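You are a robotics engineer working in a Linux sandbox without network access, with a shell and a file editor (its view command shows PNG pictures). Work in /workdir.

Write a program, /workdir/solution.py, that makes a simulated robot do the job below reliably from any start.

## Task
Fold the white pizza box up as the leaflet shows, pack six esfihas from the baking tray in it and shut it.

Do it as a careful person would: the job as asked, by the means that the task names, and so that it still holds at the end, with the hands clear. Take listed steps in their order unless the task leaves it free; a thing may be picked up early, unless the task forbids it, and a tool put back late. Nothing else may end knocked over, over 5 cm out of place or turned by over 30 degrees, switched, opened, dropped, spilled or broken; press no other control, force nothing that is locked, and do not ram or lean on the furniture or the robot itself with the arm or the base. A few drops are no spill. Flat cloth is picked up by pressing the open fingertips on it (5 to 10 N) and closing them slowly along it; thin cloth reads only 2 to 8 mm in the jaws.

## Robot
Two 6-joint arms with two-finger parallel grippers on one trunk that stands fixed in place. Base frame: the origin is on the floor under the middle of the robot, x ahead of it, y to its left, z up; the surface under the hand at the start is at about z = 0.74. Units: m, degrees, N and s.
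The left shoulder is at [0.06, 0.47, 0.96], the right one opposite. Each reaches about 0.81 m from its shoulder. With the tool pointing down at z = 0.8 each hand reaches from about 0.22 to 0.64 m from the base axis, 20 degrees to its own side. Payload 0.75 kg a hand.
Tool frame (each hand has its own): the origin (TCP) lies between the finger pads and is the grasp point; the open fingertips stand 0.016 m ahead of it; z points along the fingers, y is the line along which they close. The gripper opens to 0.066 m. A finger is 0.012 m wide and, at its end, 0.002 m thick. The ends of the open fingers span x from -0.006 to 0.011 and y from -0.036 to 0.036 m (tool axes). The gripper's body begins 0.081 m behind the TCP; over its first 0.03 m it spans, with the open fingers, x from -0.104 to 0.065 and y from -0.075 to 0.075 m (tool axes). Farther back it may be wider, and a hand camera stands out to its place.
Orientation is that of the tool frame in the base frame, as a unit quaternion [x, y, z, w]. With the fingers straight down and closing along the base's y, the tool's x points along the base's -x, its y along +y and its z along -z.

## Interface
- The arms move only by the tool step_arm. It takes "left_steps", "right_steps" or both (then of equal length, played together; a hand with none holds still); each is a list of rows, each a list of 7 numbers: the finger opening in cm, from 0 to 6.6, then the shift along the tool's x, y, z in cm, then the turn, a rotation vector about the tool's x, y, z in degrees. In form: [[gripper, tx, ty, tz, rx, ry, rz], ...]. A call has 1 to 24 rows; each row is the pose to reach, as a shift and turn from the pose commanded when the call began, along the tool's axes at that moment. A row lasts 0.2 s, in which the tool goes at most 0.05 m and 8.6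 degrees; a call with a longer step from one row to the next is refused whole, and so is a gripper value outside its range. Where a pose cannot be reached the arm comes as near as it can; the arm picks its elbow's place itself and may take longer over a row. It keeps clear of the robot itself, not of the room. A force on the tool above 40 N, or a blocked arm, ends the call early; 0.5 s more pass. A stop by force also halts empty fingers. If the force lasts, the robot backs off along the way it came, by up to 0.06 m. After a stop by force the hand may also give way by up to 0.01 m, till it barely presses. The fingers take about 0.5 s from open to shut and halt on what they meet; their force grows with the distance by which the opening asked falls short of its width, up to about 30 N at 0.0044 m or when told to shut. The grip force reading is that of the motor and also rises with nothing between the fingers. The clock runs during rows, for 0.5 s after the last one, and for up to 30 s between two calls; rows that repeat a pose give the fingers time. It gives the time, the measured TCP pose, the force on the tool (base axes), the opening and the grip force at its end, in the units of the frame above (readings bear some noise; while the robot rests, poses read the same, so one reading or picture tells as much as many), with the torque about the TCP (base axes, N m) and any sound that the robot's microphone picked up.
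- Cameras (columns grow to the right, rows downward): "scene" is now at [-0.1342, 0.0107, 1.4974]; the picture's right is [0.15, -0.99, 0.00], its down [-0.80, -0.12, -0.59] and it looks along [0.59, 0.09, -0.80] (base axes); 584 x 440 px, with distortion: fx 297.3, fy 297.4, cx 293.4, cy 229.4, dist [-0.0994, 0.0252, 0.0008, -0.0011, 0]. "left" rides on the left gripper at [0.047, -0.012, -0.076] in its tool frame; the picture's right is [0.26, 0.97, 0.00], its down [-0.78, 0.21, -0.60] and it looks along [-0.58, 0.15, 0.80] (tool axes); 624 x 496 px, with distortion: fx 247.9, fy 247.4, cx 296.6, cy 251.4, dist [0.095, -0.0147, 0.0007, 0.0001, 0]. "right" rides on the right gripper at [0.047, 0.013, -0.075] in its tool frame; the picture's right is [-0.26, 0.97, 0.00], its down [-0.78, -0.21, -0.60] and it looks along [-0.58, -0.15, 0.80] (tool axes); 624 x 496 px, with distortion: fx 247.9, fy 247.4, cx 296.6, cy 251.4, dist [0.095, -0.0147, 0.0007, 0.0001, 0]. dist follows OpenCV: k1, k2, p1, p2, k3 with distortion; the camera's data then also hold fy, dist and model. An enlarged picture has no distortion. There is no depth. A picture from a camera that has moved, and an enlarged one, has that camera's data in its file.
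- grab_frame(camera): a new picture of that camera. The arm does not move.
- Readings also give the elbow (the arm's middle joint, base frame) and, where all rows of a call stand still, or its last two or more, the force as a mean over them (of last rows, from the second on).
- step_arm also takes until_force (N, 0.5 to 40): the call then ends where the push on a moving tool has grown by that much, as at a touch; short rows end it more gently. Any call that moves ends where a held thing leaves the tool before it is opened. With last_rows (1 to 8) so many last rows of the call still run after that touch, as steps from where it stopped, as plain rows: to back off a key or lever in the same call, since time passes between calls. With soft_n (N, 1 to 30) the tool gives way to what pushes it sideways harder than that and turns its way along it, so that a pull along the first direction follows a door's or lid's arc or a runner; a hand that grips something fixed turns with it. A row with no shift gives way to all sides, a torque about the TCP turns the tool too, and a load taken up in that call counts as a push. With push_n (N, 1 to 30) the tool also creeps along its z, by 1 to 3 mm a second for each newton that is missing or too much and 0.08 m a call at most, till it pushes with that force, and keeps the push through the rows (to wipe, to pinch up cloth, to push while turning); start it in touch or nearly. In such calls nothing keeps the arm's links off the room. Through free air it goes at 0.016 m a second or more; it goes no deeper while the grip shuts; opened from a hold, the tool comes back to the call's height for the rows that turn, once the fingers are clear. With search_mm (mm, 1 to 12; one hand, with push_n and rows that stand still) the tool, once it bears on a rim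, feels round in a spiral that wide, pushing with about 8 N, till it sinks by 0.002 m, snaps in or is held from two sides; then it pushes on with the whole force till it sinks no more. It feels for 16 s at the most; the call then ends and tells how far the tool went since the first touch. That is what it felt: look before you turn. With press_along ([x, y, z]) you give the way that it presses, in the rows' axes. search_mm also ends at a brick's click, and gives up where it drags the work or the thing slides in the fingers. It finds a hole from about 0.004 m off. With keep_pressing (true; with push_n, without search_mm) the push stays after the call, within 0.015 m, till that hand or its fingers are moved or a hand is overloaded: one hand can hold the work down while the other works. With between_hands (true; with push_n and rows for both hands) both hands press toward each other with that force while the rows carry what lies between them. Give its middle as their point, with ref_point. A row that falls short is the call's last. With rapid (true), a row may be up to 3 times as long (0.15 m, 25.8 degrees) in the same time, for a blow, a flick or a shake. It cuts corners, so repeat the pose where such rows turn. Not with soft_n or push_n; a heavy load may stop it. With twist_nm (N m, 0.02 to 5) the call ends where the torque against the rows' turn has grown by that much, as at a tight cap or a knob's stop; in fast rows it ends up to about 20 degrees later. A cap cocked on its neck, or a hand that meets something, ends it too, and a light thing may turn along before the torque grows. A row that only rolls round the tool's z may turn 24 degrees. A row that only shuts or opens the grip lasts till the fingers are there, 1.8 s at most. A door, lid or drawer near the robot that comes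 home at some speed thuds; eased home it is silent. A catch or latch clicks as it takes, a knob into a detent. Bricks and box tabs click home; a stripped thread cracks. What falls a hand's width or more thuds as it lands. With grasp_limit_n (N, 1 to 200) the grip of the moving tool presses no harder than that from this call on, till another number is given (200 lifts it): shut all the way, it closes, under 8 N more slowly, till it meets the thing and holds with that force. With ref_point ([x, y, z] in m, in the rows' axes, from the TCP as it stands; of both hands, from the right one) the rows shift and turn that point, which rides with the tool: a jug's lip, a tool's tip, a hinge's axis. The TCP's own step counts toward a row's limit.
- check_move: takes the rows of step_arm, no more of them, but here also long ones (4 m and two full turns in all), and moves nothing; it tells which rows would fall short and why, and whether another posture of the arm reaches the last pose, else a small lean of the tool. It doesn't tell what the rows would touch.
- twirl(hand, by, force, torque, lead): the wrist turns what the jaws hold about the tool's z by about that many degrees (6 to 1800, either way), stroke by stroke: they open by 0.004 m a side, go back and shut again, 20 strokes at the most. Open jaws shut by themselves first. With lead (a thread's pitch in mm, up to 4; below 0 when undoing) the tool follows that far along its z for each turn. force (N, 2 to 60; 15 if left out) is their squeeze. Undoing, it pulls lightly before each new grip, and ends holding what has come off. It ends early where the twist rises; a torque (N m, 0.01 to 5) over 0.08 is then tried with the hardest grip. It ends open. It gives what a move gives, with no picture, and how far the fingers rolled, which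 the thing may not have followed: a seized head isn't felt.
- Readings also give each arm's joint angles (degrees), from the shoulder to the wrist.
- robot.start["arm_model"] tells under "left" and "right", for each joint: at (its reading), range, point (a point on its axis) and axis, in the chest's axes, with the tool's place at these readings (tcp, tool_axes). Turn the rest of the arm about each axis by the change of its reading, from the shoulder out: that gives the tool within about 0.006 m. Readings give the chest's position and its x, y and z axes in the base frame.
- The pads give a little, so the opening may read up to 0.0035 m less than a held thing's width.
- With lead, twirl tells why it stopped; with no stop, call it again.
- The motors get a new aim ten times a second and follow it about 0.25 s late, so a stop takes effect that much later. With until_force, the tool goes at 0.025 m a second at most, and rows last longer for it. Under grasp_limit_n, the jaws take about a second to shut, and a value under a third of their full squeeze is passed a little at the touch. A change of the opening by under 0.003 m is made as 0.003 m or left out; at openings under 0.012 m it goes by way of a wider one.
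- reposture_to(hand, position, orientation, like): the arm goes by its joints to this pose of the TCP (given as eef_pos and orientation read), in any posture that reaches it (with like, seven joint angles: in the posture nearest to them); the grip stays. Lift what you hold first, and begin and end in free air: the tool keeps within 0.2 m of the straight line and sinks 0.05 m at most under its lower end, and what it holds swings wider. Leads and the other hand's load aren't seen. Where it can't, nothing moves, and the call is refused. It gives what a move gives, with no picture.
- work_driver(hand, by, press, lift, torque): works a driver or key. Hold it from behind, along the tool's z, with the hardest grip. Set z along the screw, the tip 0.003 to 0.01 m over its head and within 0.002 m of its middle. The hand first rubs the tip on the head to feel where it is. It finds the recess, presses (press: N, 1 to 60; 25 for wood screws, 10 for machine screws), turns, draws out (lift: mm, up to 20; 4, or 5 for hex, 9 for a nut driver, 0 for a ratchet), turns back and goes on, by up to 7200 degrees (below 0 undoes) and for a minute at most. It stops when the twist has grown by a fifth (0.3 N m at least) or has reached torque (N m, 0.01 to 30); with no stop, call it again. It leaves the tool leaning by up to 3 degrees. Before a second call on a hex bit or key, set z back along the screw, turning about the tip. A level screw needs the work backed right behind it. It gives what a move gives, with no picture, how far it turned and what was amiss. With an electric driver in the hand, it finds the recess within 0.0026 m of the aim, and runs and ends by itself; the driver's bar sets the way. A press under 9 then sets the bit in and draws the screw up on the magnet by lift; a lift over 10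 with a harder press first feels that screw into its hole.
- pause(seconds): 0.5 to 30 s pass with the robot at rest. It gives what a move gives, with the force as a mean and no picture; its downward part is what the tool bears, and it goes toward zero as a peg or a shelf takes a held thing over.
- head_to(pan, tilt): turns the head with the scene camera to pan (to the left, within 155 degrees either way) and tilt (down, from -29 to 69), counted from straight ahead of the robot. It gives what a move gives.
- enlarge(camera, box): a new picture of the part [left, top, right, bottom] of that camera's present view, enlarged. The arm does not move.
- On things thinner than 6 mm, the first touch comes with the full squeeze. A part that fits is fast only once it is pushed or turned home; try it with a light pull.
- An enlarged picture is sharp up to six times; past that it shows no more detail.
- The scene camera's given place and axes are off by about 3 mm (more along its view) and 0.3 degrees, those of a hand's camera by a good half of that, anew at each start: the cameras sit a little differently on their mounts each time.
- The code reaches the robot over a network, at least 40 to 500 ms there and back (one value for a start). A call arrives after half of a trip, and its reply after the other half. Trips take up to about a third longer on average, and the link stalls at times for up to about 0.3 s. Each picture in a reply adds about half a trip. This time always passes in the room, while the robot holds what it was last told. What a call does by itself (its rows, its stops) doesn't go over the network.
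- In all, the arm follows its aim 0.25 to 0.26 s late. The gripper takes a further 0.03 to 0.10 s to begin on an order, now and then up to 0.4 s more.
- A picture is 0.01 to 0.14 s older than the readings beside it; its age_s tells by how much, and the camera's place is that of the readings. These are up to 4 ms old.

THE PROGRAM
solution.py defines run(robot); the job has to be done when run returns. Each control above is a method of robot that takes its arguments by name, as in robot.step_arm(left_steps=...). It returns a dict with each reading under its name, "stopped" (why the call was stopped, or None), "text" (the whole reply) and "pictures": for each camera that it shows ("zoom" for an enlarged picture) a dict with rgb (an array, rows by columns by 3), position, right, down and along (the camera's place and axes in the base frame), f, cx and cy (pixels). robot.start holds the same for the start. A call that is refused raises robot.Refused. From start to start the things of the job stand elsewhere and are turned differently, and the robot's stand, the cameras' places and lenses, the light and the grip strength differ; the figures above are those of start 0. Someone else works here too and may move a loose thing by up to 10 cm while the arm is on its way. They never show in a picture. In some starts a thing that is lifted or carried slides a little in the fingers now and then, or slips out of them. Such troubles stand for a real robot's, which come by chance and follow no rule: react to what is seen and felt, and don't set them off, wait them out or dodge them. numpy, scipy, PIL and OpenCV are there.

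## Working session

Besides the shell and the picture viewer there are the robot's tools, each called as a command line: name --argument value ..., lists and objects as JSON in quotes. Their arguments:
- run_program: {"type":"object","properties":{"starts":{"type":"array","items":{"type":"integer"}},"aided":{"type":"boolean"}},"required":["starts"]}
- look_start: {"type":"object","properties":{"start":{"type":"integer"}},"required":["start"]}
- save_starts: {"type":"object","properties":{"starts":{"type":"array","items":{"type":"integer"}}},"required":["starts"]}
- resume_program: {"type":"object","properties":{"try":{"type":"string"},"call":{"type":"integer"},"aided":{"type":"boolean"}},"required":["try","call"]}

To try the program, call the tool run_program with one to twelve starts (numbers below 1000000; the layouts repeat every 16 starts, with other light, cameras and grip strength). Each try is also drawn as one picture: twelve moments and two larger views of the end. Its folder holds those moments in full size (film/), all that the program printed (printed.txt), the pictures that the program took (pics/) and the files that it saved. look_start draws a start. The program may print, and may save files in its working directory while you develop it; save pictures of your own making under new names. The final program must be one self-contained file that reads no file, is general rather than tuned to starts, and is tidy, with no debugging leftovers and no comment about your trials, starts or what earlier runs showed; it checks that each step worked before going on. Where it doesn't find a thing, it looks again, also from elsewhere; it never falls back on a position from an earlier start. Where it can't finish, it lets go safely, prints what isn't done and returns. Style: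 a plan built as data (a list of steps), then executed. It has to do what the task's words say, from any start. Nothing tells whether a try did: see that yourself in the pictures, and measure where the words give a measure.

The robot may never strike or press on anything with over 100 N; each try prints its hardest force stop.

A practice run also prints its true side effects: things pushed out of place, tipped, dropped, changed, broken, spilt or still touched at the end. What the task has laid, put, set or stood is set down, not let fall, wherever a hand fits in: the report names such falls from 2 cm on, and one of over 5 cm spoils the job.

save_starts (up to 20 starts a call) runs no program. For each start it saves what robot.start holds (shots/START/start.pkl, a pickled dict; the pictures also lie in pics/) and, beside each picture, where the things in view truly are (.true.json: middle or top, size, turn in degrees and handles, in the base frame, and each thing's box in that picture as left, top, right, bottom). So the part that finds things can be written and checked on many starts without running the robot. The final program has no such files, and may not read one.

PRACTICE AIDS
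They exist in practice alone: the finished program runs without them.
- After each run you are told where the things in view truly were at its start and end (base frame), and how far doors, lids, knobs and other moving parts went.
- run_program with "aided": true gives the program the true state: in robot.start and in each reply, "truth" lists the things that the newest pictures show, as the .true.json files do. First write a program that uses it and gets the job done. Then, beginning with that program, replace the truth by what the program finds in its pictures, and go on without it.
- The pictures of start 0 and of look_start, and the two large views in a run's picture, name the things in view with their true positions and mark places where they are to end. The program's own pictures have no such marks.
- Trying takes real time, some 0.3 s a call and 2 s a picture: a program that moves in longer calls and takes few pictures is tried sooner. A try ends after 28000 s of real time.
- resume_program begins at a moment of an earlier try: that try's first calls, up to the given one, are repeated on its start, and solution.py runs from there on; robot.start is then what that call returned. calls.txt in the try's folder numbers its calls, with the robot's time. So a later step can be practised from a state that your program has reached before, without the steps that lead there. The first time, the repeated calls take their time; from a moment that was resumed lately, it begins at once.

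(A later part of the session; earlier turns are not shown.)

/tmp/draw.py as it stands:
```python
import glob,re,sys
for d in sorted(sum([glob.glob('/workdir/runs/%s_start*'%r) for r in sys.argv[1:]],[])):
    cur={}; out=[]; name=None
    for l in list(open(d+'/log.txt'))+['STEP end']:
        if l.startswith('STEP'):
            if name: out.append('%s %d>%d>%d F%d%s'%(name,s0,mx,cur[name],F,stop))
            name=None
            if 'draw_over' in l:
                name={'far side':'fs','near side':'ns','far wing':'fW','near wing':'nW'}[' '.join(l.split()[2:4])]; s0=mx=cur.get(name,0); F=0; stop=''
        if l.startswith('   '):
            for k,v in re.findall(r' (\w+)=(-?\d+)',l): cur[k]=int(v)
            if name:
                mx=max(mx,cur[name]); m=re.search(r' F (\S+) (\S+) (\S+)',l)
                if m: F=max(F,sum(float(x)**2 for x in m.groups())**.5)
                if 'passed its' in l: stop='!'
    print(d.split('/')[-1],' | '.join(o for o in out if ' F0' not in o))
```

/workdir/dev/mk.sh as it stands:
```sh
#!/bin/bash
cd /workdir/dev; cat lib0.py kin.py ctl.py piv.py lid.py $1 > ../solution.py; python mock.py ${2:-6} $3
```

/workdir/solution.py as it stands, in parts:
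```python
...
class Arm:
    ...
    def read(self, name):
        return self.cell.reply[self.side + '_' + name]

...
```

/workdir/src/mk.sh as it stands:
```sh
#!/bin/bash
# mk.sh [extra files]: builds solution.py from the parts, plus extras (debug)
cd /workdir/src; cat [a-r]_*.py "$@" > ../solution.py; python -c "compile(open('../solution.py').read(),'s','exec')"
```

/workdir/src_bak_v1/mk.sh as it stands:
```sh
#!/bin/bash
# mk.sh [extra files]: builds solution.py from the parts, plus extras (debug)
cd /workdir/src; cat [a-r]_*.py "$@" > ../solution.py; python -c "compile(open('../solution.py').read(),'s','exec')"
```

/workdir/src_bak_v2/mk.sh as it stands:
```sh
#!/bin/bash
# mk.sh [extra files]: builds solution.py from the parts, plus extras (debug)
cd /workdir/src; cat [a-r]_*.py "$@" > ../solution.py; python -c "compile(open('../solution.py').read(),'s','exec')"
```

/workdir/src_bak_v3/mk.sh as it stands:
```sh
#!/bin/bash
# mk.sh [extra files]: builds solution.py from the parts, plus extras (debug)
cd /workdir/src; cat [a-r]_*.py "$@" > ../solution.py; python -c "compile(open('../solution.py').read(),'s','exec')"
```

run_program --starts '[224,226,232,233]' --aided true

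```text
start 224: the program ran to its end; ended at 447 s after 289 calls; force stops 0; side effects: none; picture: runs/137_start224/film.png
truly, at the start (base frame, m): white pizza box middle [0.394, 0.101, 0.741], turned 17.0 degrees; esfiha middle [0.389, -0.18, 0.753], turned -81.0 degrees; white pizza box inside top [0.394, 0.102, 0.743], turned 17.0 degrees; esfiha middle [0.47, -0.168, 0.753], turned 19.0 degrees; esfiha middle [0.401, -0.261, 0.753], turned -31.0 degrees; esfiha middle [0.563, -0.236, 0.753], turned 169.0 degrees; esfiha middle [0.551, -0.155, 0.753], turned 119.0 degrees; esfiha middle [0.482, -0.249, 0.753], turned 69.0 degrees; baking tray middle [0.476, -0.208, 0.744], turned -81.0 degrees; white pizza box left side middle [0.276, 0.065, 0.741], turned to 0.0 degrees (shut 90.0, open 0.0); white pizza box inner wall middle [0.445, -0.069, 0.741], turned to 0.0 degrees (shut 90.0, open 0.0); white pizza box left front ear middle [0.314, -0.06, 0.741], turned to 0.0 degrees (shut 90.0, open 0.0); white pizza box left back ear middle [0.24, 0.188, 0.741], turned to 0.0 degrees (shut 90.0, open 0.0); white pizza box wall top middle [0.438, -0.046, 0.741], turned to 0.0 degrees (shut 90.0, open 0.0); white pizza box front wall middle [0.431, -0.022, 0.741], turned to -0.0 degrees (shut 90.0, open 0.0); white pizza box back wall middle [0.357, 0.224, 0.741], turned to -0.0 degrees (shut 90.0, open 0.0)
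truly, at the end (base frame, m): white pizza box middle [0.457, 0.137, 0.742], turned -4.0 degrees; white pizza box inside top [0.457, 0.139, 0.743], turned -4.0 degrees; white pizza box left side middle [0.353, 0.144, 0.763], turned to 83.6 degrees (shut 90.0, open 0.0); white pizza box left back ear middle [0.361, 0.271, 0.763], turned to -3.1 degrees (shut 90.0, open 0.0); white pizza box back wall middle [0.466, 0.265, 0.742], turned to 0.0 degrees (shut 90.0, open 0.0); white pizza box right side middle [0.562, 0.13, 0.763], turned to 80.0 degrees (shut 90.0, open 0.0); white pizza box right back ear middle [0.571, 0.257, 0.762], turned to -1.8 degrees (shut 90.0, open 0.0); white pizza box left front ear middle [0.341, 0.014, 0.762], turned to -6.8 degrees (shut 90.0, open 0.0); white pizza box front wall middle [0.448, 0.009, 0.742], turned to 0.5 degrees (shut 90.0, open 0.0); white pizza box wall top middle [0.447, -0.016, 0.742], turned to 0.1 degrees (shut 90.0, open 0.0); white pizza box lid middle [0.474, 0.388, 0.741], turned to -0.0 degrees (shut 90.0, open 0.0); white pizza box left lid wing middle [0.361, 0.398, 0.742], turned to 0.2 degrees (shut 90.0, open 0.0); white pizza box right front ear middle [0.553, 0.0, 0.763], turned to -0.1 degrees (shut 90.0, open 0.0); white pizza box inner wall middle [0.445, -0.04, 0.742], turned to 0.3 degrees (shut 90.0, open 0.0); white pizza box right lid wing middle [0.588, 0.383, 0.742], turned to 0.1 degrees (shut 90.0, open 0.0); leaflet middle [0.734, 0.247, 0.873], turned -82.0 degrees
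truly, parts that move: white pizza box left side turns from 90 (shut) to 0 (open) degrees: 0 at the start, -0.1 to 146.6 on the way, 83.6 at the end; white pizza box inner wall turns from 90 (shut) to 0 (open) degrees: 0 at the start, 0 to 0.3 on the way, 0.3 at the end; white pizza box left front ear turns from 90 (shut) to 0 (open) degrees: 0 at the start, -21.8 to 1.1 on the way, -6.8 at the end; white pizza box left back ear turns from 90 (shut) to 0 (open) degrees: 0 at the start, -22.6 to 42 on the way, -3.1 at the end; white pizza box wall top turns from 90 (shut) to 0 (open) degrees: 0 at the start, 0 to 0.1 on the way, 0.1 at the end; white pizza box front wall turns from 90 (shut) to 0 (open) degrees: -0 at the start, -0 to 0.9 on the way, 0.5 at the end; white pizza box back wall turns from 90 (shut) to 0 (open) degrees: -0 at the start, -0.2 to 5.4 on the way, 0 at the end; white pizza box right side turns from 90 (shut) to 0 (open) degrees: 0 at the start, -0.1 to 141.3 on the way, 80 at the end
stopped calls 287 real 448 ns=84 nfe=-7 nbe=-3 fs=80

start 226: the program ran to its end; ended at 533 s after 341 calls; force stops 0; side effects: none; picture: runs/137_start226/film.png
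truly, at the start (base frame, m): white pizza box middle [0.306, 0.135, 0.741], turned -6.0 degrees; esfiha middle [0.418, -0.207, 0.753], turned -166.0 degrees; white pizza box inside top [0.306, 0.136, 0.743], turned -6.0 degrees; esfiha middle [0.33, -0.131, 0.753], turned -16.0 degrees; esfiha middle [0.5, -0.201, 0.753], turned 94.0 degrees; esfiha middle [0.336, -0.213, 0.753], turned -66.0 degrees; esfiha middle [0.494, -0.119, 0.753], turned 144.0 degrees; esfiha middle [0.412, -0.125, 0.753], turned -116.0 degrees; baking tray middle [0.415, -0.166, 0.744], turned 94.0 degrees; white pizza box front wall middle [0.291, 0.007, 0.741], turned to -0.0 degrees (shut 90.0, open 0.0); white pizza box wall top middle [0.288, -0.017, 0.741], turned to 0.0 degrees (shut 90.0, open 0.0); white pizza box inner wall middle [0.286, -0.042, 0.741], turned to 0.0 degrees (shut 90.0, open 0.0); white pizza box left front ear middle [0.169, 0.019, 0.741], turned to 0.0 degrees (shut 90.0, open 0.0); white pizza box left side middle [0.183, 0.149, 0.741], turned to 0.0 degrees (shut 90.0, open 0.0); white pizza box right front ear middle [0.413, -0.009, 0.741], turned to 0.0 degrees (shut 90.0, open 0.0); white pizza box right side middle [0.428, 0.121, 0.741], turned to 0.0 degrees (shut 90.0, open 0.0)
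truly, at the end (base frame, m): white pizza box middle [0.445, 0.16, 0.741], turned 2.0 degrees; white pizza box inside top [0.445, 0.162, 0.743], turned 2.0 degrees; esfiha middle [0.33, -0.131, 0.753], turned -16.0 degrees; white pizza box left side middle [0.341, 0.157, 0.763], turned to 82.6 degrees (shut 90.0, open 0.0); white pizza box left back ear middle [0.336, 0.284, 0.763], turned to -2.5 degrees (shut 90.0, open 0.0); white pizza box back wall middle [0.441, 0.289, 0.742], turned to 0.0 degrees (shut 90.0, open 0.0); white pizza box right side middle [0.55, 0.164, 0.763], turned to 81.5 degrees (shut 90.0, open 0.0); white pizza box left front ear middle [0.343, 0.027, 0.762], turned to -5.7 degrees (shut 90.0, open 0.0); white pizza box front wall middle [0.45, 0.032, 0.742], turned to 0.4 degrees (shut 90.0, open 0.0); white pizza box wall top middle [0.451, 0.007, 0.742], turned to 0.1 degrees (shut 90.0, open 0.0); white pizza box left lid wing middle [0.323, 0.41, 0.742], turned to 0.1 degrees (shut 90.0, open 0.0); white pizza box lid middle [0.437, 0.411, 0.741], turned to -0.0 degrees (shut 90.0, open 0.0); white pizza box inner wall middle [0.451, -0.017, 0.742], turned to 0.4 degrees (shut 90.0, open 0.0); white pizza box right front ear middle [0.555, 0.034, 0.763], turned to -1.5 degrees (shut 90.0, open 0.0); leaflet middle [0.668, 0.248, 0.873], turned -90.0 degrees; white pizza box right lid wing middle [0.55, 0.418, 0.742], turned to 0.2 degrees (shut 90.0, open 0.0)
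truly, parts that move: white pizza box front wall turns from 90 (shut) to 0 (open) degrees: -0 at the start, -0 to 1.9 on the way, 0.4 at the end; white pizza box wall top turns from 90 (shut) to 0 (open) degrees: 0 at the start, 0 to 0.1 on the way, 0.1 at the end; white pizza box inner wall turns from 90 (shut) to 0 (open) degrees: 0 at the start, 0 to 0.4 on the way, 0.4 at the end; white pizza box left front ear turns from 90 (shut) to 0 (open) degrees: 0 at the start, -19.7 to 1 on the way, -5.7 at the end; white pizza box left side turns from 90 (shut) to 0 (open) degrees: 0 at the start, -0.1 to 145.2 on the way, 82.6 at the end; white pizza box right front ear turns from 90 (shut) to 0 (open) degrees: 0 at the start, -15.4 to 0 on the way, -1.5 at the end; white pizza box right side turns from 90 (shut) to 0 (open) degrees: 0 at the start, -0.1 to 143.9 on the way, 81.5 at the end; white pizza box back wall turns from 90 (shut) to 0 (open) degrees: -0 at the start, -11.1 to 5.5 on the way, 0 at the end
stopped calls 339 real 547 nfe=-6 ns=83 fs=82

start 232: the program ran to its end; ended at 564 s after 325 calls; force stops 0; side effects: none; picture: runs/137_start232/film.png
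truly, at the start (base frame, m): white pizza box middle [0.404, 0.293, 0.741], turned 18.0 degrees; esfiha middle [0.492, -0.043, 0.753], turned 133.0 degrees; white pizza box inside top [0.403, 0.294, 0.743], turned 18.0 degrees; esfiha middle [0.524, -0.119, 0.753], turned -177.0 degrees; esfiha middle [0.448, -0.151, 0.753], turned 83.0 degrees; esfiha middle [0.341, -0.107, 0.753], turned -67.0 degrees; esfiha middle [0.417, -0.075, 0.753], turned 33.0 degrees; esfiha middle [0.373, -0.182, 0.753], turned -17.0 degrees; white pizza box left front ear middle [0.328, 0.13, 0.741], turned to 0.0 degrees (shut 90.0, open 0.0); white pizza box left side middle [0.287, 0.254, 0.741], turned to 0.0 degrees (shut 90.0, open 0.0); white pizza box front wall middle [0.444, 0.171, 0.741], turned to -0.0 degrees (shut 90.0, open 0.0); white pizza box wall top middle [0.452, 0.147, 0.741], turned to 0.0 degrees (shut 90.0, open 0.0); white pizza box inner wall middle [0.46, 0.124, 0.741], turned to 0.0 degrees (shut 90.0, open 0.0); baking tray middle [0.433, -0.113, 0.744], turned -67.0 degrees; white pizza box right front ear middle [0.562, 0.208, 0.741], turned to 0.0 degrees (shut 90.0, open 0.0); white pizza box left back ear middle [0.247, 0.375, 0.741], turned to 0.0 degrees (shut 90.0, open 0.0)
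truly, at the end (base frame, m): white pizza box middle [0.49, 0.221, 0.741], turned 2.0 degrees; esfiha middle [0.492, -0.043, 0.753], turned 133.0 degrees; white pizza box inside top [0.49, 0.223, 0.743], turned 2.0 degrees; esfiha middle [0.341, -0.107, 0.753], turned -67.0 degrees; white pizza box left side middle [0.386, 0.217, 0.763], turned to 82.4 degrees (shut 90.0, open 0.0); white pizza box left back ear middle [0.38, 0.344, 0.763], turned to -1.7 degrees (shut 90.0, open 0.0); white pizza box back wall middle [0.485, 0.349, 0.742], turned to 0.0 degrees (shut 90.0, open 0.0); white pizza box right side middle [0.594, 0.225, 0.763], turned to 82.4 degrees (shut 90.0, open 0.0); white pizza box left front ear middle [0.39, 0.087, 0.763], turned to -2.6 degrees (shut 90.0, open 0.0); white pizza box right back ear middle [0.59, 0.353, 0.763], turned to -2.6 degrees (shut 90.0, open 0.0); white pizza box front wall middle [0.495, 0.093, 0.742], turned to 0.5 degrees (shut 90.0, open 0.0); white pizza box wall top middle [0.496, 0.068, 0.742], turned to -0.0 degrees (shut 90.0, open 0.0); white pizza box left lid wing middle [0.366, 0.47, 0.742], turned to 0.1 degrees (shut 90.0, open 0.0); white pizza box lid middle [0.48, 0.472, 0.742], turned to -0.0 degrees (shut 90.0, open 0.0); white pizza box inner wall middle [0.497, 0.044, 0.742], turned to 0.1 degrees (shut 90.0, open 0.0); white pizza box right front ear middle [0.601, 0.095, 0.763], turned to -3.6 degrees (shut 90.0, open 0.0)
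truly, parts that move: white pizza box left front ear turns from 90 (shut) to 0 (open) degrees: 0 at the start, -14.5 to 1 on the way, -2.6 at the end; white pizza box left side turns from 90 (shut) to 0 (open) degrees: 0 at the start, -0.1 to 143.7 on the way, 82.4 at the end; white pizza box front wall turns from 90 (shut) to 0 (open) degrees: -0 at the start, -0 to 1.1 on the way, 0.5 at the end; white pizza box wall top turns from 90 (shut) to 0 (open) degrees: 0 at the start, 0 to 0.1 on the way, -0 at the end; white pizza box inner wall turns from 90 (shut) to 0 (open) degrees: 0 at the start, 0 to 0.1 on the way, 0.1 at the end; white pizza box right front ear turns from 90 (shut) to 0 (open) degrees: 0 at the start, -14.7 to 0 on the way, -3.6 at the end; white pizza box left back ear turns from 90 (shut) to 0 (open) degrees: 0 at the start, -15.8 to 41.8 on the way, -1.7 at the end; white pizza box lid turns from 90 (shut) to 0 (open) degrees: 0 at the start, -0.1 to 0.1 on the way, -0 at the end
stopped calls 323 real 551 ns=82 ffe=-4 fs=82

start 233: the program ran to its end; ended at 495 s after 317 calls; force stops 0; side effects: none; picture: runs/137_start233/film.png
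truly, at the start (base frame, m): white pizza box middle [0.346, 0.139, 0.741], turned 24.0 degrees; esfiha middle [0.461, -0.22, 0.753], turned -56.0 degrees; white pizza box inside top [0.345, 0.14, 0.743], turned 24.0 degrees; esfiha middle [0.522, -0.121, 0.753], turned -106.0 degrees; esfiha middle [0.541, -0.201, 0.753], turned -156.0 degrees; esfiha middle [0.621, -0.182, 0.753], turned 104.0 degrees; esfiha middle [0.442, -0.141, 0.753], turned -6.0 degrees; esfiha middle [0.601, -0.102, 0.753], turned 154.0 degrees; white pizza box front wall middle [0.399, 0.022, 0.741], turned to -0.0 degrees (shut 90.0, open 0.0); white pizza box wall top middle [0.409, -0.001, 0.741], turned to 0.0 degrees (shut 90.0, open 0.0); white pizza box left side middle [0.234, 0.088, 0.741], turned to 0.0 degrees (shut 90.0, open 0.0); white pizza box left front ear middle [0.287, -0.03, 0.741], turned to 0.0 degrees (shut 90.0, open 0.0); white pizza box inner wall middle [0.419, -0.023, 0.741], turned to 0.0 degrees (shut 90.0, open 0.0); white pizza box right side middle [0.458, 0.189, 0.741], turned to 0.0 degrees (shut 90.0, open 0.0); white pizza box right front ear middle [0.512, 0.07, 0.741], turned to 0.0 degrees (shut 90.0, open 0.0); white pizza box back wall middle [0.294, 0.256, 0.741], turned to -0.0 degrees (shut 90.0, open 0.0)
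truly, at the end (base frame, m): white pizza box middle [0.446, 0.141, 0.742], turned 3.0 degrees; white pizza box inside top [0.446, 0.143, 0.743], turned 3.0 degrees; esfiha middle [0.601, -0.102, 0.753], turned 154.0 degrees; white pizza box left side middle [0.342, 0.135, 0.763], turned to 83.1 degrees (shut 90.0, open 0.0); white pizza box left back ear middle [0.334, 0.262, 0.763], turned to -2.0 degrees (shut 90.0, open 0.0); white pizza box back wall middle [0.438, 0.269, 0.741], turned to -0.0 degrees (shut 90.0, open 0.0); white pizza box right side middle [0.55, 0.147, 0.763], turned to 81.6 degrees (shut 90.0, open 0.0); white pizza box left front ear middle [0.347, 0.005, 0.762], turned to -6.4 degrees (shut 90.0, open 0.0); white pizza box front wall middle [0.454, 0.013, 0.742], turned to 0.6 degrees (shut 90.0, open 0.0); white pizza box wall top middle [0.455, -0.012, 0.742], turned to -0.0 degrees (shut 90.0, open 0.0); white pizza box left lid wing middle [0.317, 0.388, 0.742], turned to 0.2 degrees (shut 90.0, open 0.0); white pizza box lid middle [0.431, 0.392, 0.741], turned to -0.0 degrees (shut 90.0, open 0.0); white pizza box inner wall middle [0.457, -0.036, 0.742], turned to 0.4 degrees (shut 90.0, open 0.0); white pizza box right front ear middle [0.559, 0.017, 0.763], turned to -2.1 degrees (shut 90.0, open 0.0); white pizza box right lid wing middle [0.544, 0.402, 0.742], turned to 0.1 degrees (shut 90.0, open 0.0); leaflet middle [0.661, 0.322, 0.873], turned -91.0 degrees
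truly, parts that move: white pizza box front wall turns from 90 (shut) to 0 (open) degrees: -0 at the start, -0 to 1 on the way, 0.6 at the end; white pizza box wall top turns from 90 (shut) to 0 (open) degrees: 0 at the start, 0 to 0 on the way, -0 at the end; white pizza box left side turns from 90 (shut) to 0 (open) degrees: 0 at the start, -0.1 to 146.2 on the way, 83.1 at the end; white pizza box left front ear turns from 90 (shut) to 0 (open) degrees: 0 at the start, -20.7 to 1 on the way, -6.4 at the end; white pizza box inner wall turns from 90 (shut) to 0 (open) degrees: 0 at the start, 0 to 0.4 on the way, 0.4 at the end; white pizza box right side turns from 90 (shut) to 0 (open) degrees: 0 at the start, -0.1 to 143.2 on the way, 81.6 at the end; white pizza box right front ear turns from 90 (shut) to 0 (open) degrees: 0 at the start, -14.3 to 0 on the way, -2.1 at the end; white pizza box back wall turns from 90 (shut) to 0 (open) degrees: -0 at the start, -0.4 to 5.5 on the way, -0 at the end
stopped calls 315 real 493 ns=83 nfe=-6 fs=82
```

```bash
python3 /tmp/draw.py 137; grep -h -B3 "passed its" /workdir/runs/137*/log.txt | cut -c1-140
```

```text
137_start224 fs 72>141>80 F23 | ns 72>147>84 F30
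137_start226 fs 70>70>69 F14 | fs 69>134>76 F25 | fs 76>144>82 F24 | ns 71>144>83 F28
137_start232 fs 73>137>78 F24 | fs 78>144>83 F25 | ns 69>144>82 F37
137_start233 fs 72>135>75 F27 | fs 75>143>82 F23 | ns 72>146>83 F28
```

```bash
cd /workdir/src; ./mk.sh; cd /workdir; cp solution.py clean_v4.py; rm -rf src_bak_v4; cp -r src src_bak_v4; wc -l solution.py; awk 'length>120' solution.py | wc -l; grep -n -i "debug\|truth\|open(\|cfg" solution.py | head -20; python3 -c "import ast;ast.parse(open('solution.py').read())"; diff clean_v1.py solution.py
```

```text
2121 solution.py
0
880c880
<         """Fit the arm's errors to aligned pictures and to its joints on touching the card; returns the worst miss."""
---
>         """Fit the arm's errors to aligned pictures and to its joints on touching the card; returns their misses."""
892c892
<         return np.linalg.norm(misses(self.error), axis=1).max()
---
>         return np.linalg.norm(misses(self.error), axis=1)
1060c1060
<         for index in range(count + 3):
---
>         for index in range(count + 4):
1068c1068,1071
<                 expect(arm.fit(views) < 8, 'the box has moved')
---
>                 misses = arm.fit(views)
>                 if misses.max() > 8:
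>                     del views[misses.argmax()]
>                     arm.fit(views)
1071c1074
<         raise Retry('the box is not seen')
---
>         raise Retry('the pictures of the box do not agree')
1369c1372
<                 for rise, slack in ((depth + 30, 18), (depth + 8, 18), (0, 12), (0, 0))]
---
>                 for rise, slack in ((depth + 30, 18), (depth + 8, 18), (5, 12), (2, 0))]
1406c1409,1411
<     push = arm.press_on(stroke(crease), 18, swing=8)
---
>     # Where the hand turns from rising to sinking, the joints' friction adds to the push, so that is eased there.
>     for part, push in ((slice(6), 18), (slice(6, 9), 10), (slice(9, None), 18)):
>         push = arm.press_on(stroke(crease)[part], push, swing=8)
1567c1572
<                         lambda c: [on_strip(c, start, 65, 24)] + rolling(c, start, radius, end) + later(c), outcomes)
---
>                         lambda c: [on_strip(c, start, 65, 36)] + rolling(c, start, radius, end) + later(c), outcomes)
1569c1574,1575
<     arm.path([roll[0]._replace(grip=18), roll[0]])
---
>     arm.path([roll[0]._replace(grip=26)])
>     arm.fingers(0)
1578c1584
<     rest, radius = np.array([50, 80, 80]), -TOP / 2
---
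>     rest, radius = np.array([50, 80, 80]), 0.8 - TOP
1618a1625
>     expect(arm.pose().point[2] < arm.goal.point[2] + 9, 'the inner wall does not go down')
1756c1763
<     heights = np.interp(abs(outside_by(arm.cell.box, points)), (50, 80), (60, 36))
---
>     heights = np.interp(abs(outside_by(arm.cell.box, points)), (40, 80), (68, 36))
```

run_program --starts '[300,301,302,303,304,305,306,307,308,309,310,311]'

```text
start 300: the program ran to its end; ended at 1746 s after 1104 calls; force stops 0; side effects: none; picture: runs/138_start300/film.png
truly, at the start (base frame, m): white pizza box middle [0.394, 0.186, 0.741], turned 6.0 degrees; esfiha middle [0.449, -0.221, 0.753], turned -120.0 degrees; white pizza box inside top [0.394, 0.188, 0.743], turned 6.0 degrees; esfiha middle [0.502, -0.158, 0.753], turned 140.0 degrees; esfiha middle [0.396, -0.283, 0.753], turned -20.0 degrees; esfiha middle [0.334, -0.23, 0.753], turned 30.0 degrees; esfiha middle [0.387, -0.168, 0.753], turned -70.0 degrees; esfiha middle [0.44, -0.105, 0.753], turned -170.0 degrees; baking tray middle [0.418, -0.194, 0.744], turned 140.0 degrees; white pizza box front wall middle [0.407, 0.058, 0.741], turned to -0.0 degrees (shut 90.0, open 0.0); white pizza box wall top middle [0.409, 0.034, 0.741], turned to 0.0 degrees (shut 90.0, open 0.0); white pizza box left front ear middle [0.285, 0.044, 0.741], turned to 0.0 degrees (shut 90.0, open 0.0); white pizza box inner wall middle [0.412, 0.009, 0.741], turned to 0.0 degrees (shut 90.0, open 0.0); white pizza box left side middle [0.271, 0.173, 0.741], turned to 0.0 degrees (shut 90.0, open 0.0); white pizza box right front ear middle [0.529, 0.069, 0.741], turned to 0.0 degrees (shut 90.0, open 0.0); white pizza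 box right side middle [0.516, 0.199, 0.741], turned to 0.0 degrees (shut 90.0, open 0.0)
truly, at the end (base frame, m): white pizza box middle [0.342, 0.079, 0.741], turned -11.0 degrees; esfiha middle [0.386, 0.134, 0.752], turned -147.0 degrees; white pizza box inside top [0.342, 0.08, 0.743], turned -11.0 degrees; esfiha middle [0.309, 0.147, 0.752], turned 172.0 degrees; esfiha middle [0.388, 0.073, 0.752], turned -54.0 degrees; esfiha middle [0.309, 0.083, 0.752], turned -87.0 degrees; esfiha middle [0.364, 0.014, 0.752], turned 47.0 degrees; esfiha middle [0.287, 0.027, 0.752], turned 15.0 degrees
truly, parts that move: white pizza box front wall turns from 90 (shut) to 0 (open) degrees: -0 at the start, -0 to 94.9 on the way, 89.4 at the end; white pizza box wall top turns from 90 (shut) to 0 (open) degrees: 0 at the start, 0 to 97.4 on the way, 93.9 at the end; white pizza box left front ear turns from 90 (shut) to 0 (open) degrees: 0 at the start, -18.8 to 148 on the way, 89.5 at the end; white pizza box inner wall turns from 90 (shut) to 0 (open) degrees: 0 at the start, 0 to 109.6 on the way, 85.3 at the end; white pizza box left side turns from 90 (shut) to 0 (open) degrees: 0 at the start, -0.1 to 145.5 on the way, 89.7 at the end; white pizza box right front ear turns from 90 (shut) to 0 (open) degrees: 0 at the start, -16.8 to 139.7 on the way, 89.6 at the end; white pizza box right side turns from 90 (shut) to 0 (open) degrees: 0 at the start, -0.1 to 144.1 on the way, 91 at the end; white pizza box back wall turns from 90 (shut) to 0 (open) degrees: -0 at the start, -0.7 to 90.6 on the way, 87.2 at the end
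the box is packed and shut

start 301: the program ran to its end; ended at 1890 s after 1132 calls; force stops 0; side effects: none; picture: runs/138_start301/film.png
truly, at the start (base frame, m): white pizza box middle [0.417, 0.166, 0.741], turned 18.0 degrees; esfiha middle [0.422, -0.139, 0.753], turned -148.0 degrees; white pizza box inside top [0.417, 0.168, 0.743], turned 18.0 degrees; esfiha middle [0.311, -0.173, 0.753], turned -98.0 degrees; esfiha middle [0.456, -0.25, 0.753], turned 62.0 degrees; esfiha middle [0.384, -0.211, 0.753], turned 162.0 degrees; esfiha middle [0.494, -0.177, 0.753], turned 112.0 degrees; esfiha middle [0.35, -0.1, 0.753], turned -48.0 degrees; baking tray middle [0.403, -0.175, 0.744], turned 62.0 degrees; white pizza box left side middle [0.3, 0.129, 0.741], turned to 0.0 degrees (shut 90.0, open 0.0); white pizza box left front ear middle [0.34, 0.005, 0.741], turned to 0.0 degrees (shut 90.0, open 0.0); white pizza box inner wall middle [0.471, -0.003, 0.741], turned to 0.0 degrees (shut 90.0, open 0.0); white pizza box front wall middle [0.456, 0.044, 0.741], turned to -0.0 degrees (shut 90.0, open 0.0); white pizza box left back ear middle [0.261, 0.25, 0.741], turned to 0.0 degrees (shut 90.0, open 0.0); white pizza box wall top middle [0.464, 0.02, 0.741], turned to 0.0 degrees (shut 90.0, open 0.0); white pizza box back wall middle [0.378, 0.288, 0.741], turned to -0.0 degrees (shut 90.0, open 0.0)
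truly, at the end (base frame, m): white pizza box middle [0.369, 0.131, 0.741], turned -14.0 degrees; esfiha middle [0.415, 0.187, 0.752], turned -83.0 degrees; white pizza box inside top [0.37, 0.133, 0.743], turned -14.0 degrees; esfiha middle [0.414, 0.121, 0.752], turned -94.0 degrees; esfiha middle [0.34, 0.143, 0.752], turned 138.0 degrees; esfiha middle [0.388, 0.066, 0.752], turned 176.0 degrees; esfiha middle [0.311, 0.085, 0.752], turned 92.0 degrees
truly, parts that move: white pizza box left side turns from 90 (shut) to 0 (open) degrees: 0 at the start, -0.1 to 148 on the way, 89.6 at the end; white pizza box left front ear turns from 90 (shut) to 0 (open) degrees: 0 at the start, -26.5 to 147.4 on the way, 89.5 at the end; white pizza box inner wall turns from 90 (shut) to 0 (open) degrees: 0 at the start, 0 to 109.6 on the way, 86.9 at the end; white pizza box front wall turns from 90 (shut) to 0 (open) degrees: -0 at the start, -6.9 to 95 on the way, 89.3 at the end; white pizza box left back ear turns from 90 (shut) to 0 (open) degrees: 0 at the start, -26.3 to 155.6 on the way, 89.3 at the end; white pizza box wall top turns from 90 (shut) to 0 (open) degrees: 0 at the start, -0.1 to 97.9 on the way, 92.2 at the end; white pizza box back wall turns from 90 (shut) to 0 (open) degrees: -0 at the start, -1 to 90.6 on the way, 87.2 at the end; white pizza box right side turns from 90 (shut) to 0 (open) degrees: 0 at the start, -0.1 to 140.8 on the way, 89.5 at the end
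trying again: the esfiha has moved
the box is packed and shut

start 302: the program ran to its end; ended at 2082 s after 1064 calls; force stops 0; side effects: none; picture: runs/138_start302/film.png
truly, at the start (base frame, m): white pizza box middle [0.425, 0.347, 0.741], turned -17.0 degrees; esfiha middle [0.369, -0.063, 0.753], turned 24.0 degrees; white pizza box inside top [0.425, 0.348, 0.743], turned -17.0 degrees; esfiha middle [0.29, -0.083, 0.753], turned -76.0 degrees; esfiha middle [0.449, -0.043, 0.753], turned 124.0 degrees; esfiha middle [0.31, -0.163, 0.753], turned -26.0 degrees; esfiha middle [0.469, -0.123, 0.753], turned 174.0 degrees; esfiha middle [0.389, -0.143, 0.753], turned 74.0 degrees; baking tray middle [0.379, -0.103, 0.744], turned -76.0 degrees; white pizza box inner wall middle [0.374, 0.176, 0.741], turned to 0.0 degrees (shut 90.0, open 0.0); white pizza box wall top middle [0.381, 0.2, 0.741], turned to 0.0 degrees (shut 90.0, open 0.0); white pizza box front wall middle [0.388, 0.224, 0.741], turned to -0.0 degrees (shut 90.0, open 0.0); white pizza box left front ear middle [0.27, 0.257, 0.741], turned to 0.0 degrees (shut 90.0, open 0.0); white pizza box right front ear middle [0.505, 0.187, 0.741], turned to 0.0 degrees (shut 90.0, open 0.0); white pizza box left side middle [0.306, 0.382, 0.741], turned to 0.0 degrees (shut 90.0, open 0.0); white pizza box right side middle [0.543, 0.312, 0.741], turned to 0.0 degrees (shut 90.0, open 0.0)
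truly, at the end (base frame, m): white pizza box middle [0.353, 0.131, 0.741], turned -5.0 degrees; esfiha middle [0.393, 0.191, 0.752], turned -7.0 degrees; white pizza box inside top [0.353, 0.132, 0.743], turned -5.0 degrees; esfiha middle [0.314, 0.198, 0.752], turned -99.0 degrees; esfiha middle [0.401, 0.133, 0.752], turned 88.0 degrees; esfiha middle [0.323, 0.139, 0.752], turned -159.0 degrees; esfiha middle [0.379, 0.072, 0.752], turned 88.0 degrees; esfiha middle [0.303, 0.077, 0.752], turned -10.0 degrees
truly, parts that move: white pizza box inner wall turns from 90 (shut) to 0 (open) degrees: 0 at the start, 0 to 110.2 on the way, 86.5 at the end; white pizza box wall top turns from 90 (shut) to 0 (open) degrees: 0 at the start, -0.2 to 97.9 on the way, 92.6 at the end; white pizza box front wall turns from 90 (shut) to 0 (open) degrees: -0 at the start, -0.3 to 95.9 on the way, 89.3 at the end; white pizza box left front ear turns from 90 (shut) to 0 (open) degrees: 0 at the start, -18.3 to 146.6 on the way, 89.5 at the end; white pizza box right front ear turns from 90 (shut) to 0 (open) degrees: 0 at the start, -13.7 to 145.6 on the way, 89.5 at the end; white pizza box left side turns from 90 (shut) to 0 (open) degrees: 0 at the start, -0.1 to 145 on the way, 89.9 at the end; white pizza box right side turns from 90 (shut) to 0 (open) degrees: 0 at the start, -0.1 to 143 on the way, 89.5 at the end; white pizza box left back ear turns from 90 (shut) to 0 (open) degrees: 0 at the start, -18.3 to 155.1 on the way, 89.3 at the end
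the box is packed and shut

start 303: the program ran to its end; ended at 1921 s after 1011 calls; force stops 0; side effects: none; picture: runs/138_start303/film.png
truly, at the start (base frame, m): white pizza box middle [0.407, 0.169, 0.741], turned 22.0 degrees; esfiha middle [0.391, -0.329, 0.753], turned 33.0 degrees; white pizza box inside top [0.407, 0.17, 0.743], turned 22.0 degrees; esfiha middle [0.313, -0.305, 0.753], turned -17.0 degrees; esfiha middle [0.337, -0.226, 0.753], turned 83.0 degrees; esfiha middle [0.44, -0.172, 0.753], turned -127.0 degrees; esfiha middle [0.416, -0.251, 0.753], turned 133.0 degrees; esfiha middle [0.362, -0.148, 0.753], turned -177.0 degrees; white pizza box left front ear middle [0.344, 0.001, 0.741], turned to 0.0 degrees (shut 90.0, open 0.0); white pizza box left side middle [0.293, 0.122, 0.741], turned to 0.0 degrees (shut 90.0, open 0.0); white pizza box front wall middle [0.456, 0.05, 0.741], turned to -0.0 degrees (shut 90.0, open 0.0); white pizza box wall top middle [0.466, 0.027, 0.741], turned to 0.0 degrees (shut 90.0, open 0.0); white pizza box inner wall middle [0.475, 0.005, 0.741], turned to 0.0 degrees (shut 90.0, open 0.0); baking tray middle [0.377, -0.238, 0.744], turned -17.0 degrees; white pizza box left back ear middle [0.245, 0.24, 0.741], turned to 0.0 degrees (shut 90.0, open 0.0); white pizza box right front ear middle [0.571, 0.095, 0.741], turned to 0.0 degrees (shut 90.0, open 0.0)
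truly, at the end (base frame, m): white pizza box middle [0.335, 0.035, 0.741], turned -5.0 degrees; esfiha middle [0.373, 0.098, 0.752], turned -163.0 degrees; white pizza box inside top [0.335, 0.037, 0.743], turned -5.0 degrees; esfiha middle [0.296, 0.101, 0.752], turned -99.0 degrees; esfiha middle [0.378, 0.035, 0.752], turned 100.0 degrees; esfiha middle [0.298, 0.038, 0.752], turned 167.0 degrees; esfiha middle [0.361, -0.024, 0.752], turned 7.0 degrees; esfiha middle [0.284, -0.018, 0.752], turned 71.0 degrees
truly, parts that move: white pizza box left front ear turns from 90 (shut) to 0 (open) degrees: 0 at the start, -25.3 to 147.9 on the way, 89.6 at the end; white pizza box left side turns from 90 (shut) to 0 (open) degrees: 0 at the start, -0.1 to 147.8 on the way, 89.7 at the end; white pizza box front wall turns from 90 (shut) to 0 (open) degrees: -0 at the start, -0.2 to 95.8 on the way, 89.3 at the end; white pizza box wall top turns from 90 (shut) to 0 (open) degrees: 0 at the start, -0.1 to 97.9 on the way, 92.8 at the end; white pizza box inner wall turns from 90 (shut) to 0 (open) degrees: 0 at the start, 0 to 110.2 on the way, 86.3 at the end; white pizza box left back ear turns from 90 (shut) to 0 (open) degrees: 0 at the start, -26.1 to 155.8 on the way, 89.3 at the end; white pizza box right front ear turns from 90 (shut) to 0 (open) degrees: 0 at the start, -8.8 to 142.3 on the way, 89.5 at the end; white pizza box lid flap turns from 90 (shut) to 0 (open) degrees: 0 at the start, 0 to 108.6 on the way, 84.9 at the end
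the box is packed and shut

start 304: the program ran to its end; ended at 1323 s after 680 calls; force stops 1, the hardest at 44 N; side effects: none; picture: runs/138_start304/film.png
truly, at the start (base frame, m): white pizza box middle [0.394, 0.101, 0.741], turned 17.0 degrees; esfiha middle [0.389, -0.18, 0.753], turned -81.0 degrees; white pizza box inside top [0.394, 0.102, 0.743], turned 17.0 degrees; esfiha middle [0.47, -0.168, 0.753], turned 19.0 degrees; esfiha middle [0.401, -0.261, 0.753], turned -31.0 degrees; esfiha middle [0.563, -0.236, 0.753], turned 169.0 degrees; esfiha middle [0.551, -0.155, 0.753], turned 119.0 degrees; esfiha middle [0.482, -0.249, 0.753], turned 69.0 degrees; white pizza box left side middle [0.276, 0.065, 0.741], turned to 0.0 degrees (shut 90.0, open 0.0); white pizza box front wall middle [0.431, -0.022, 0.741], turned to -0.0 degrees (shut 90.0, open 0.0); white pizza box left front ear middle [0.314, -0.06, 0.741], turned to 0.0 degrees (shut 90.0, open 0.0); white pizza box wall top middle [0.438, -0.046, 0.741], turned to 0.0 degrees (shut 90.0, open 0.0); white pizza box inner wall middle [0.445, -0.069, 0.741], turned to 0.0 degrees (shut 90.0, open 0.0); white pizza box back wall middle [0.357, 0.224, 0.741], turned to -0.0 degrees (shut 90.0, open 0.0); white pizza box right side middle [0.512, 0.136, 0.741], turned to 0.0 degrees (shut 90.0, open 0.0); white pizza box left back ear middle [0.24, 0.188, 0.741], turned to 0.0 degrees (shut 90.0, open 0.0)
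truly, at the end (base frame, m): white pizza box middle [0.364, 0.464, 0.742], turned 0.0 degrees; esfiha middle [0.389, -0.18, 0.753], turned -81.0 degrees; white pizza box inside top [0.364, 0.465, 0.743], turned 0.0 degrees; esfiha middle [0.47, -0.168, 0.753], turned 19.0 degrees; esfiha middle [0.401, -0.261, 0.753], turned -31.0 degrees; esfiha middle [0.563, -0.236, 0.753], turned 169.0 degrees; esfiha middle [0.551, -0.155, 0.753], turned 119.0 degrees; esfiha middle [0.482, -0.249, 0.753], turned 69.0 degrees; white pizza box left back ear middle [0.283, 0.571, 0.766], turned to 81.6 degrees (shut 90.0, open 0.0); white pizza box right back ear middle [0.444, 0.571, 0.766], turned to 81.3 degrees (shut 90.0, open 0.0); white pizza box left side middle [0.259, 0.464, 0.763], turned to 82.6 degrees (shut 90.0, open 0.0); white pizza box back wall middle [0.364, 0.592, 0.741], turned to -0.0 degrees (shut 90.0, open 0.0); white pizza box right side middle [0.468, 0.464, 0.763], turned to 82.2 degrees (shut 90.0, open 0.0); white pizza box inner wall middle [0.364, 0.352, 0.789], turned to 51.8 degrees (shut 90.0, open 0.0); white pizza box wall top middle [0.364, 0.331, 0.778], turned to 56.7 degrees (shut 90.0, open 0.0); white pizza box left front ear middle [0.286, 0.356, 0.766], turned to 81.3 degrees (shut 90.0, open 0.0)
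truly, parts that move: white pizza box left side turns from 90 (shut) to 0 (open) degrees: 0 at the start, -0.1 to 142.1 on the way, 82.6 at the end; white pizza box front wall turns from 90 (shut) to 0 (open) degrees: -0 at the start, -0 to 93.9 on the way, 51.3 at the end; white pizza box left front ear turns from 90 (shut) to 0 (open) degrees: 0 at the start, -12.4 to 145.5 on the way, 81.3 at the end; white pizza box wall top turns from 90 (shut) to 0 (open) degrees: 0 at the start, 0 to 97.7 on the way, 56.7 at the end; white pizza box inner wall turns from 90 (shut) to 0 (open) degrees: 0 at the start, 0 to 93.2 on the way, 51.8 at the end; white pizza box back wall turns from 90 (shut) to 0 (open) degrees: -0 at the start, -0.5 to 5.8 on the way, -0 at the end; white pizza box right side turns from 90 (shut) to 0 (open) degrees: 0 at the start, -0.1 to 141.9 on the way, 82.2 at the end; white pizza box left back ear turns from 90 (shut) to 0 (open) degrees: 0 at the start, -14.4 to 155.2 on the way, 81.6 at the end
trying again: the inner wall does not go down
trying again: the inner wall does not go down
trying again: the inner wall does not go down
trying again: the inner wall does not go down
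trying again: the inner wall does not go down
trying again: stopped in row 18 (left hand): the force on the tool passed its limit at 44 N (the readings are from after the stop); the commanded pose is now the measured one
trying again: the inner wall does not go down
trying again: the inner wall does not go down
not done: fold the front wall up and roll it over the ears; raise the back wall and the lid; fold the wings and the flap in; pack six esfihas; shut the lid

start 305: the program ran to its end; ended at 1957 s after 1196 calls; force stops 0; side effects: none; picture: runs/138_start305/film.png
truly, at the start (base frame, m): white pizza box middle [0.351, 0.308, 0.741], turned -6.0 degrees; esfiha middle [0.427, -0.12, 0.753], turned 131.0 degrees; white pizza box inside top [0.351, 0.31, 0.743], turned -6.0 degrees; esfiha middle [0.467, -0.049, 0.753], turned 81.0 degrees; esfiha middle [0.324, 0.032, 0.753], turned -119.0 degrees; esfiha middle [0.356, -0.08, 0.753], turned 31.0 degrees; esfiha middle [0.284, -0.04, 0.753], turned -69.0 degrees; esfiha middle [0.396, -0.009, 0.753], turned -19.0 degrees; baking tray middle [0.376, -0.044, 0.744], turned -119.0 degrees; white pizza box front wall middle [0.338, 0.181, 0.741], turned to -0.0 degrees (shut 90.0, open 0.0); white pizza box wall top middle [0.336, 0.156, 0.741], turned to 0.0 degrees (shut 90.0, open 0.0); white pizza box inner wall middle [0.333, 0.132, 0.741], turned to 0.0 degrees (shut 90.0, open 0.0); white pizza box left front ear middle [0.216, 0.191, 0.741], turned to 0.0 degrees (shut 90.0, open 0.0); white pizza box left side middle [0.228, 0.321, 0.741], turned to 0.0 degrees (shut 90.0, open 0.0); white pizza box right front ear middle [0.46, 0.166, 0.741], turned to 0.0 degrees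 (shut 90.0, open 0.0); white pizza box right side middle [0.473, 0.296, 0.741], turned to 0.0 degrees (shut 90.0, open 0.0)
truly, at the end (base frame, m): white pizza box middle [0.341, 0.236, 0.741], turned -10.0 degrees; esfiha middle [0.385, 0.293, 0.752], turned -156.0 degrees; white pizza box inside top [0.341, 0.237, 0.743], turned -10.0 degrees; esfiha middle [0.31, 0.307, 0.752], turned -60.0 degrees; esfiha middle [0.388, 0.235, 0.752], turned -98.0 degrees; esfiha middle [0.312, 0.252, 0.752], turned 37.0 degrees; esfiha middle [0.365, 0.178, 0.752], turned -3.0 degrees; esfiha middle [0.287, 0.186, 0.752], turned 111.0 degrees; white pizza box back wall middle [0.359, 0.342, 0.763], turned to 87.2 degrees (shut 90.0, open 0.0); white pizza box right back ear middle [0.434, 0.325, 0.763], turned to 89.4 degrees (shut 90.0, open 0.0)
truly, parts that move: white pizza box front wall turns from 90 (shut) to 0 (open) degrees: -0 at the start, -6.2 to 94.2 on the way, 89.4 at the end; white pizza box wall top turns from 90 (shut) to 0 (open) degrees: 0 at the start, -0.2 to 98 on the way, 93.9 at the end; white pizza box inner wall turns from 90 (shut) to 0 (open) degrees: 0 at the start, 0 to 109.5 on the way, 85.3 at the end; white pizza box left front ear turns from 90 (shut) to 0 (open) degrees: 0 at the start, -21.5 to 147 on the way, 89.6 at the end; white pizza box left side turns from 90 (shut) to 0 (open) degrees: 0 at the start, -0.1 to 146.1 on the way, 91.3 at the end; white pizza box right front ear turns from 90 (shut) to 0 (open) degrees: 0 at the start, -15.2 to 139.2 on the way, 89.6 at the end; white pizza box right side turns from 90 (shut) to 0 (open) degrees: 0 at the start, -0.1 to 144 on the way, 90.7 at the end; white pizza box back wall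 turns from 90 (shut) to 0 (open) degrees: -0 at the start, -0.3 to 90.6 on the way, 87.2 at the end
the box is packed and shut

start 306: the program ran to its end; ended at 1918 s after 1137 calls; force stops 0; side effects: none; picture: runs/138_start306/film.png
truly, at the start (base frame, m): white pizza box middle [0.306, 0.135, 0.741], turned -6.0 degrees; esfiha middle [0.418, -0.207, 0.753], turned -166.0 degrees; white pizza box inside top [0.306, 0.136, 0.743], turned -6.0 degrees; esfiha middle [0.33, -0.131, 0.753], turned -16.0 degrees; esfiha middle [0.5, -0.201, 0.753], turned 94.0 degrees; esfiha middle [0.336, -0.213, 0.753], turned -66.0 degrees; esfiha middle [0.494, -0.119, 0.753], turned 144.0 degrees; esfiha middle [0.412, -0.125, 0.753], turned -116.0 degrees; baking tray middle [0.415, -0.166, 0.744], turned 94.0 degrees; white pizza box front wall middle [0.291, 0.007, 0.741], turned to -0.0 degrees (shut 90.0, open 0.0); white pizza box wall top middle [0.288, -0.017, 0.741], turned to 0.0 degrees (shut 90.0, open 0.0); white pizza box inner wall middle [0.286, -0.042, 0.741], turned to 0.0 degrees (shut 90.0, open 0.0); white pizza box left side middle [0.183, 0.149, 0.741], turned to 0.0 degrees (shut 90.0, open 0.0); white pizza box left front ear middle [0.169, 0.019, 0.741], turned to 0.0 degrees (shut 90.0, open 0.0); white pizza box right front ear middle [0.413, -0.009, 0.741], turned to 0.0 degrees (shut 90.0, open 0.0); white pizza box right side middle [0.428, 0.121, 0.741], turned to 0.0 degrees (shut 90.0, open 0.0)
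truly, at the end (base frame, m): white pizza box middle [0.357, 0.063, 0.741], turned -10.0 degrees; esfiha middle [0.4, 0.122, 0.752], turned 170.0 degrees; white pizza box inside top [0.357, 0.064, 0.743], turned -10.0 degrees; esfiha middle [0.324, 0.131, 0.752], turned -1.0 degrees; esfiha middle [0.4, 0.054, 0.752], turned -95.0 degrees; esfiha middle [0.326, 0.069, 0.752], turned 127.0 degrees; esfiha middle [0.379, -0.004, 0.752], turned -146.0 degrees; esfiha middle [0.304, 0.012, 0.752], turned -44.0 degrees
truly, parts that move: white pizza box front wall turns from 90 (shut) to 0 (open) degrees: -0 at the start, -0 to 97.8 on the way, 89.4 at the end; white pizza box wall top turns from 90 (shut) to 0 (open) degrees: 0 at the start, 0 to 97.9 on the way, 93.8 at the end; white pizza box inner wall turns from 90 (shut) to 0 (open) degrees: 0 at the start, 0 to 110.2 on the way, 85.3 at the end; white pizza box left side turns from 90 (shut) to 0 (open) degrees: 0 at the start, -0.1 to 146.6 on the way, 89.8 at the end; white pizza box left front ear turns from 90 (shut) to 0 (open) degrees: 0 at the start, -21.5 to 147.5 on the way, 89.5 at the end; white pizza box right front ear turns from 90 (shut) to 0 (open) degrees: 0 at the start, -15.5 to 144.4 on the way, 89.6 at the end; white pizza box right side turns from 90 (shut) to 0 (open) degrees: 0 at the start, -0.1 to 143.8 on the way, 90.9 at the end; white pizza box back wall turns from 90 (shut) to 0 (open) degrees: -0 at the start, -11.1 to 90.6 on the way, 87.2 at the end
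trying again: the esfiha has moved
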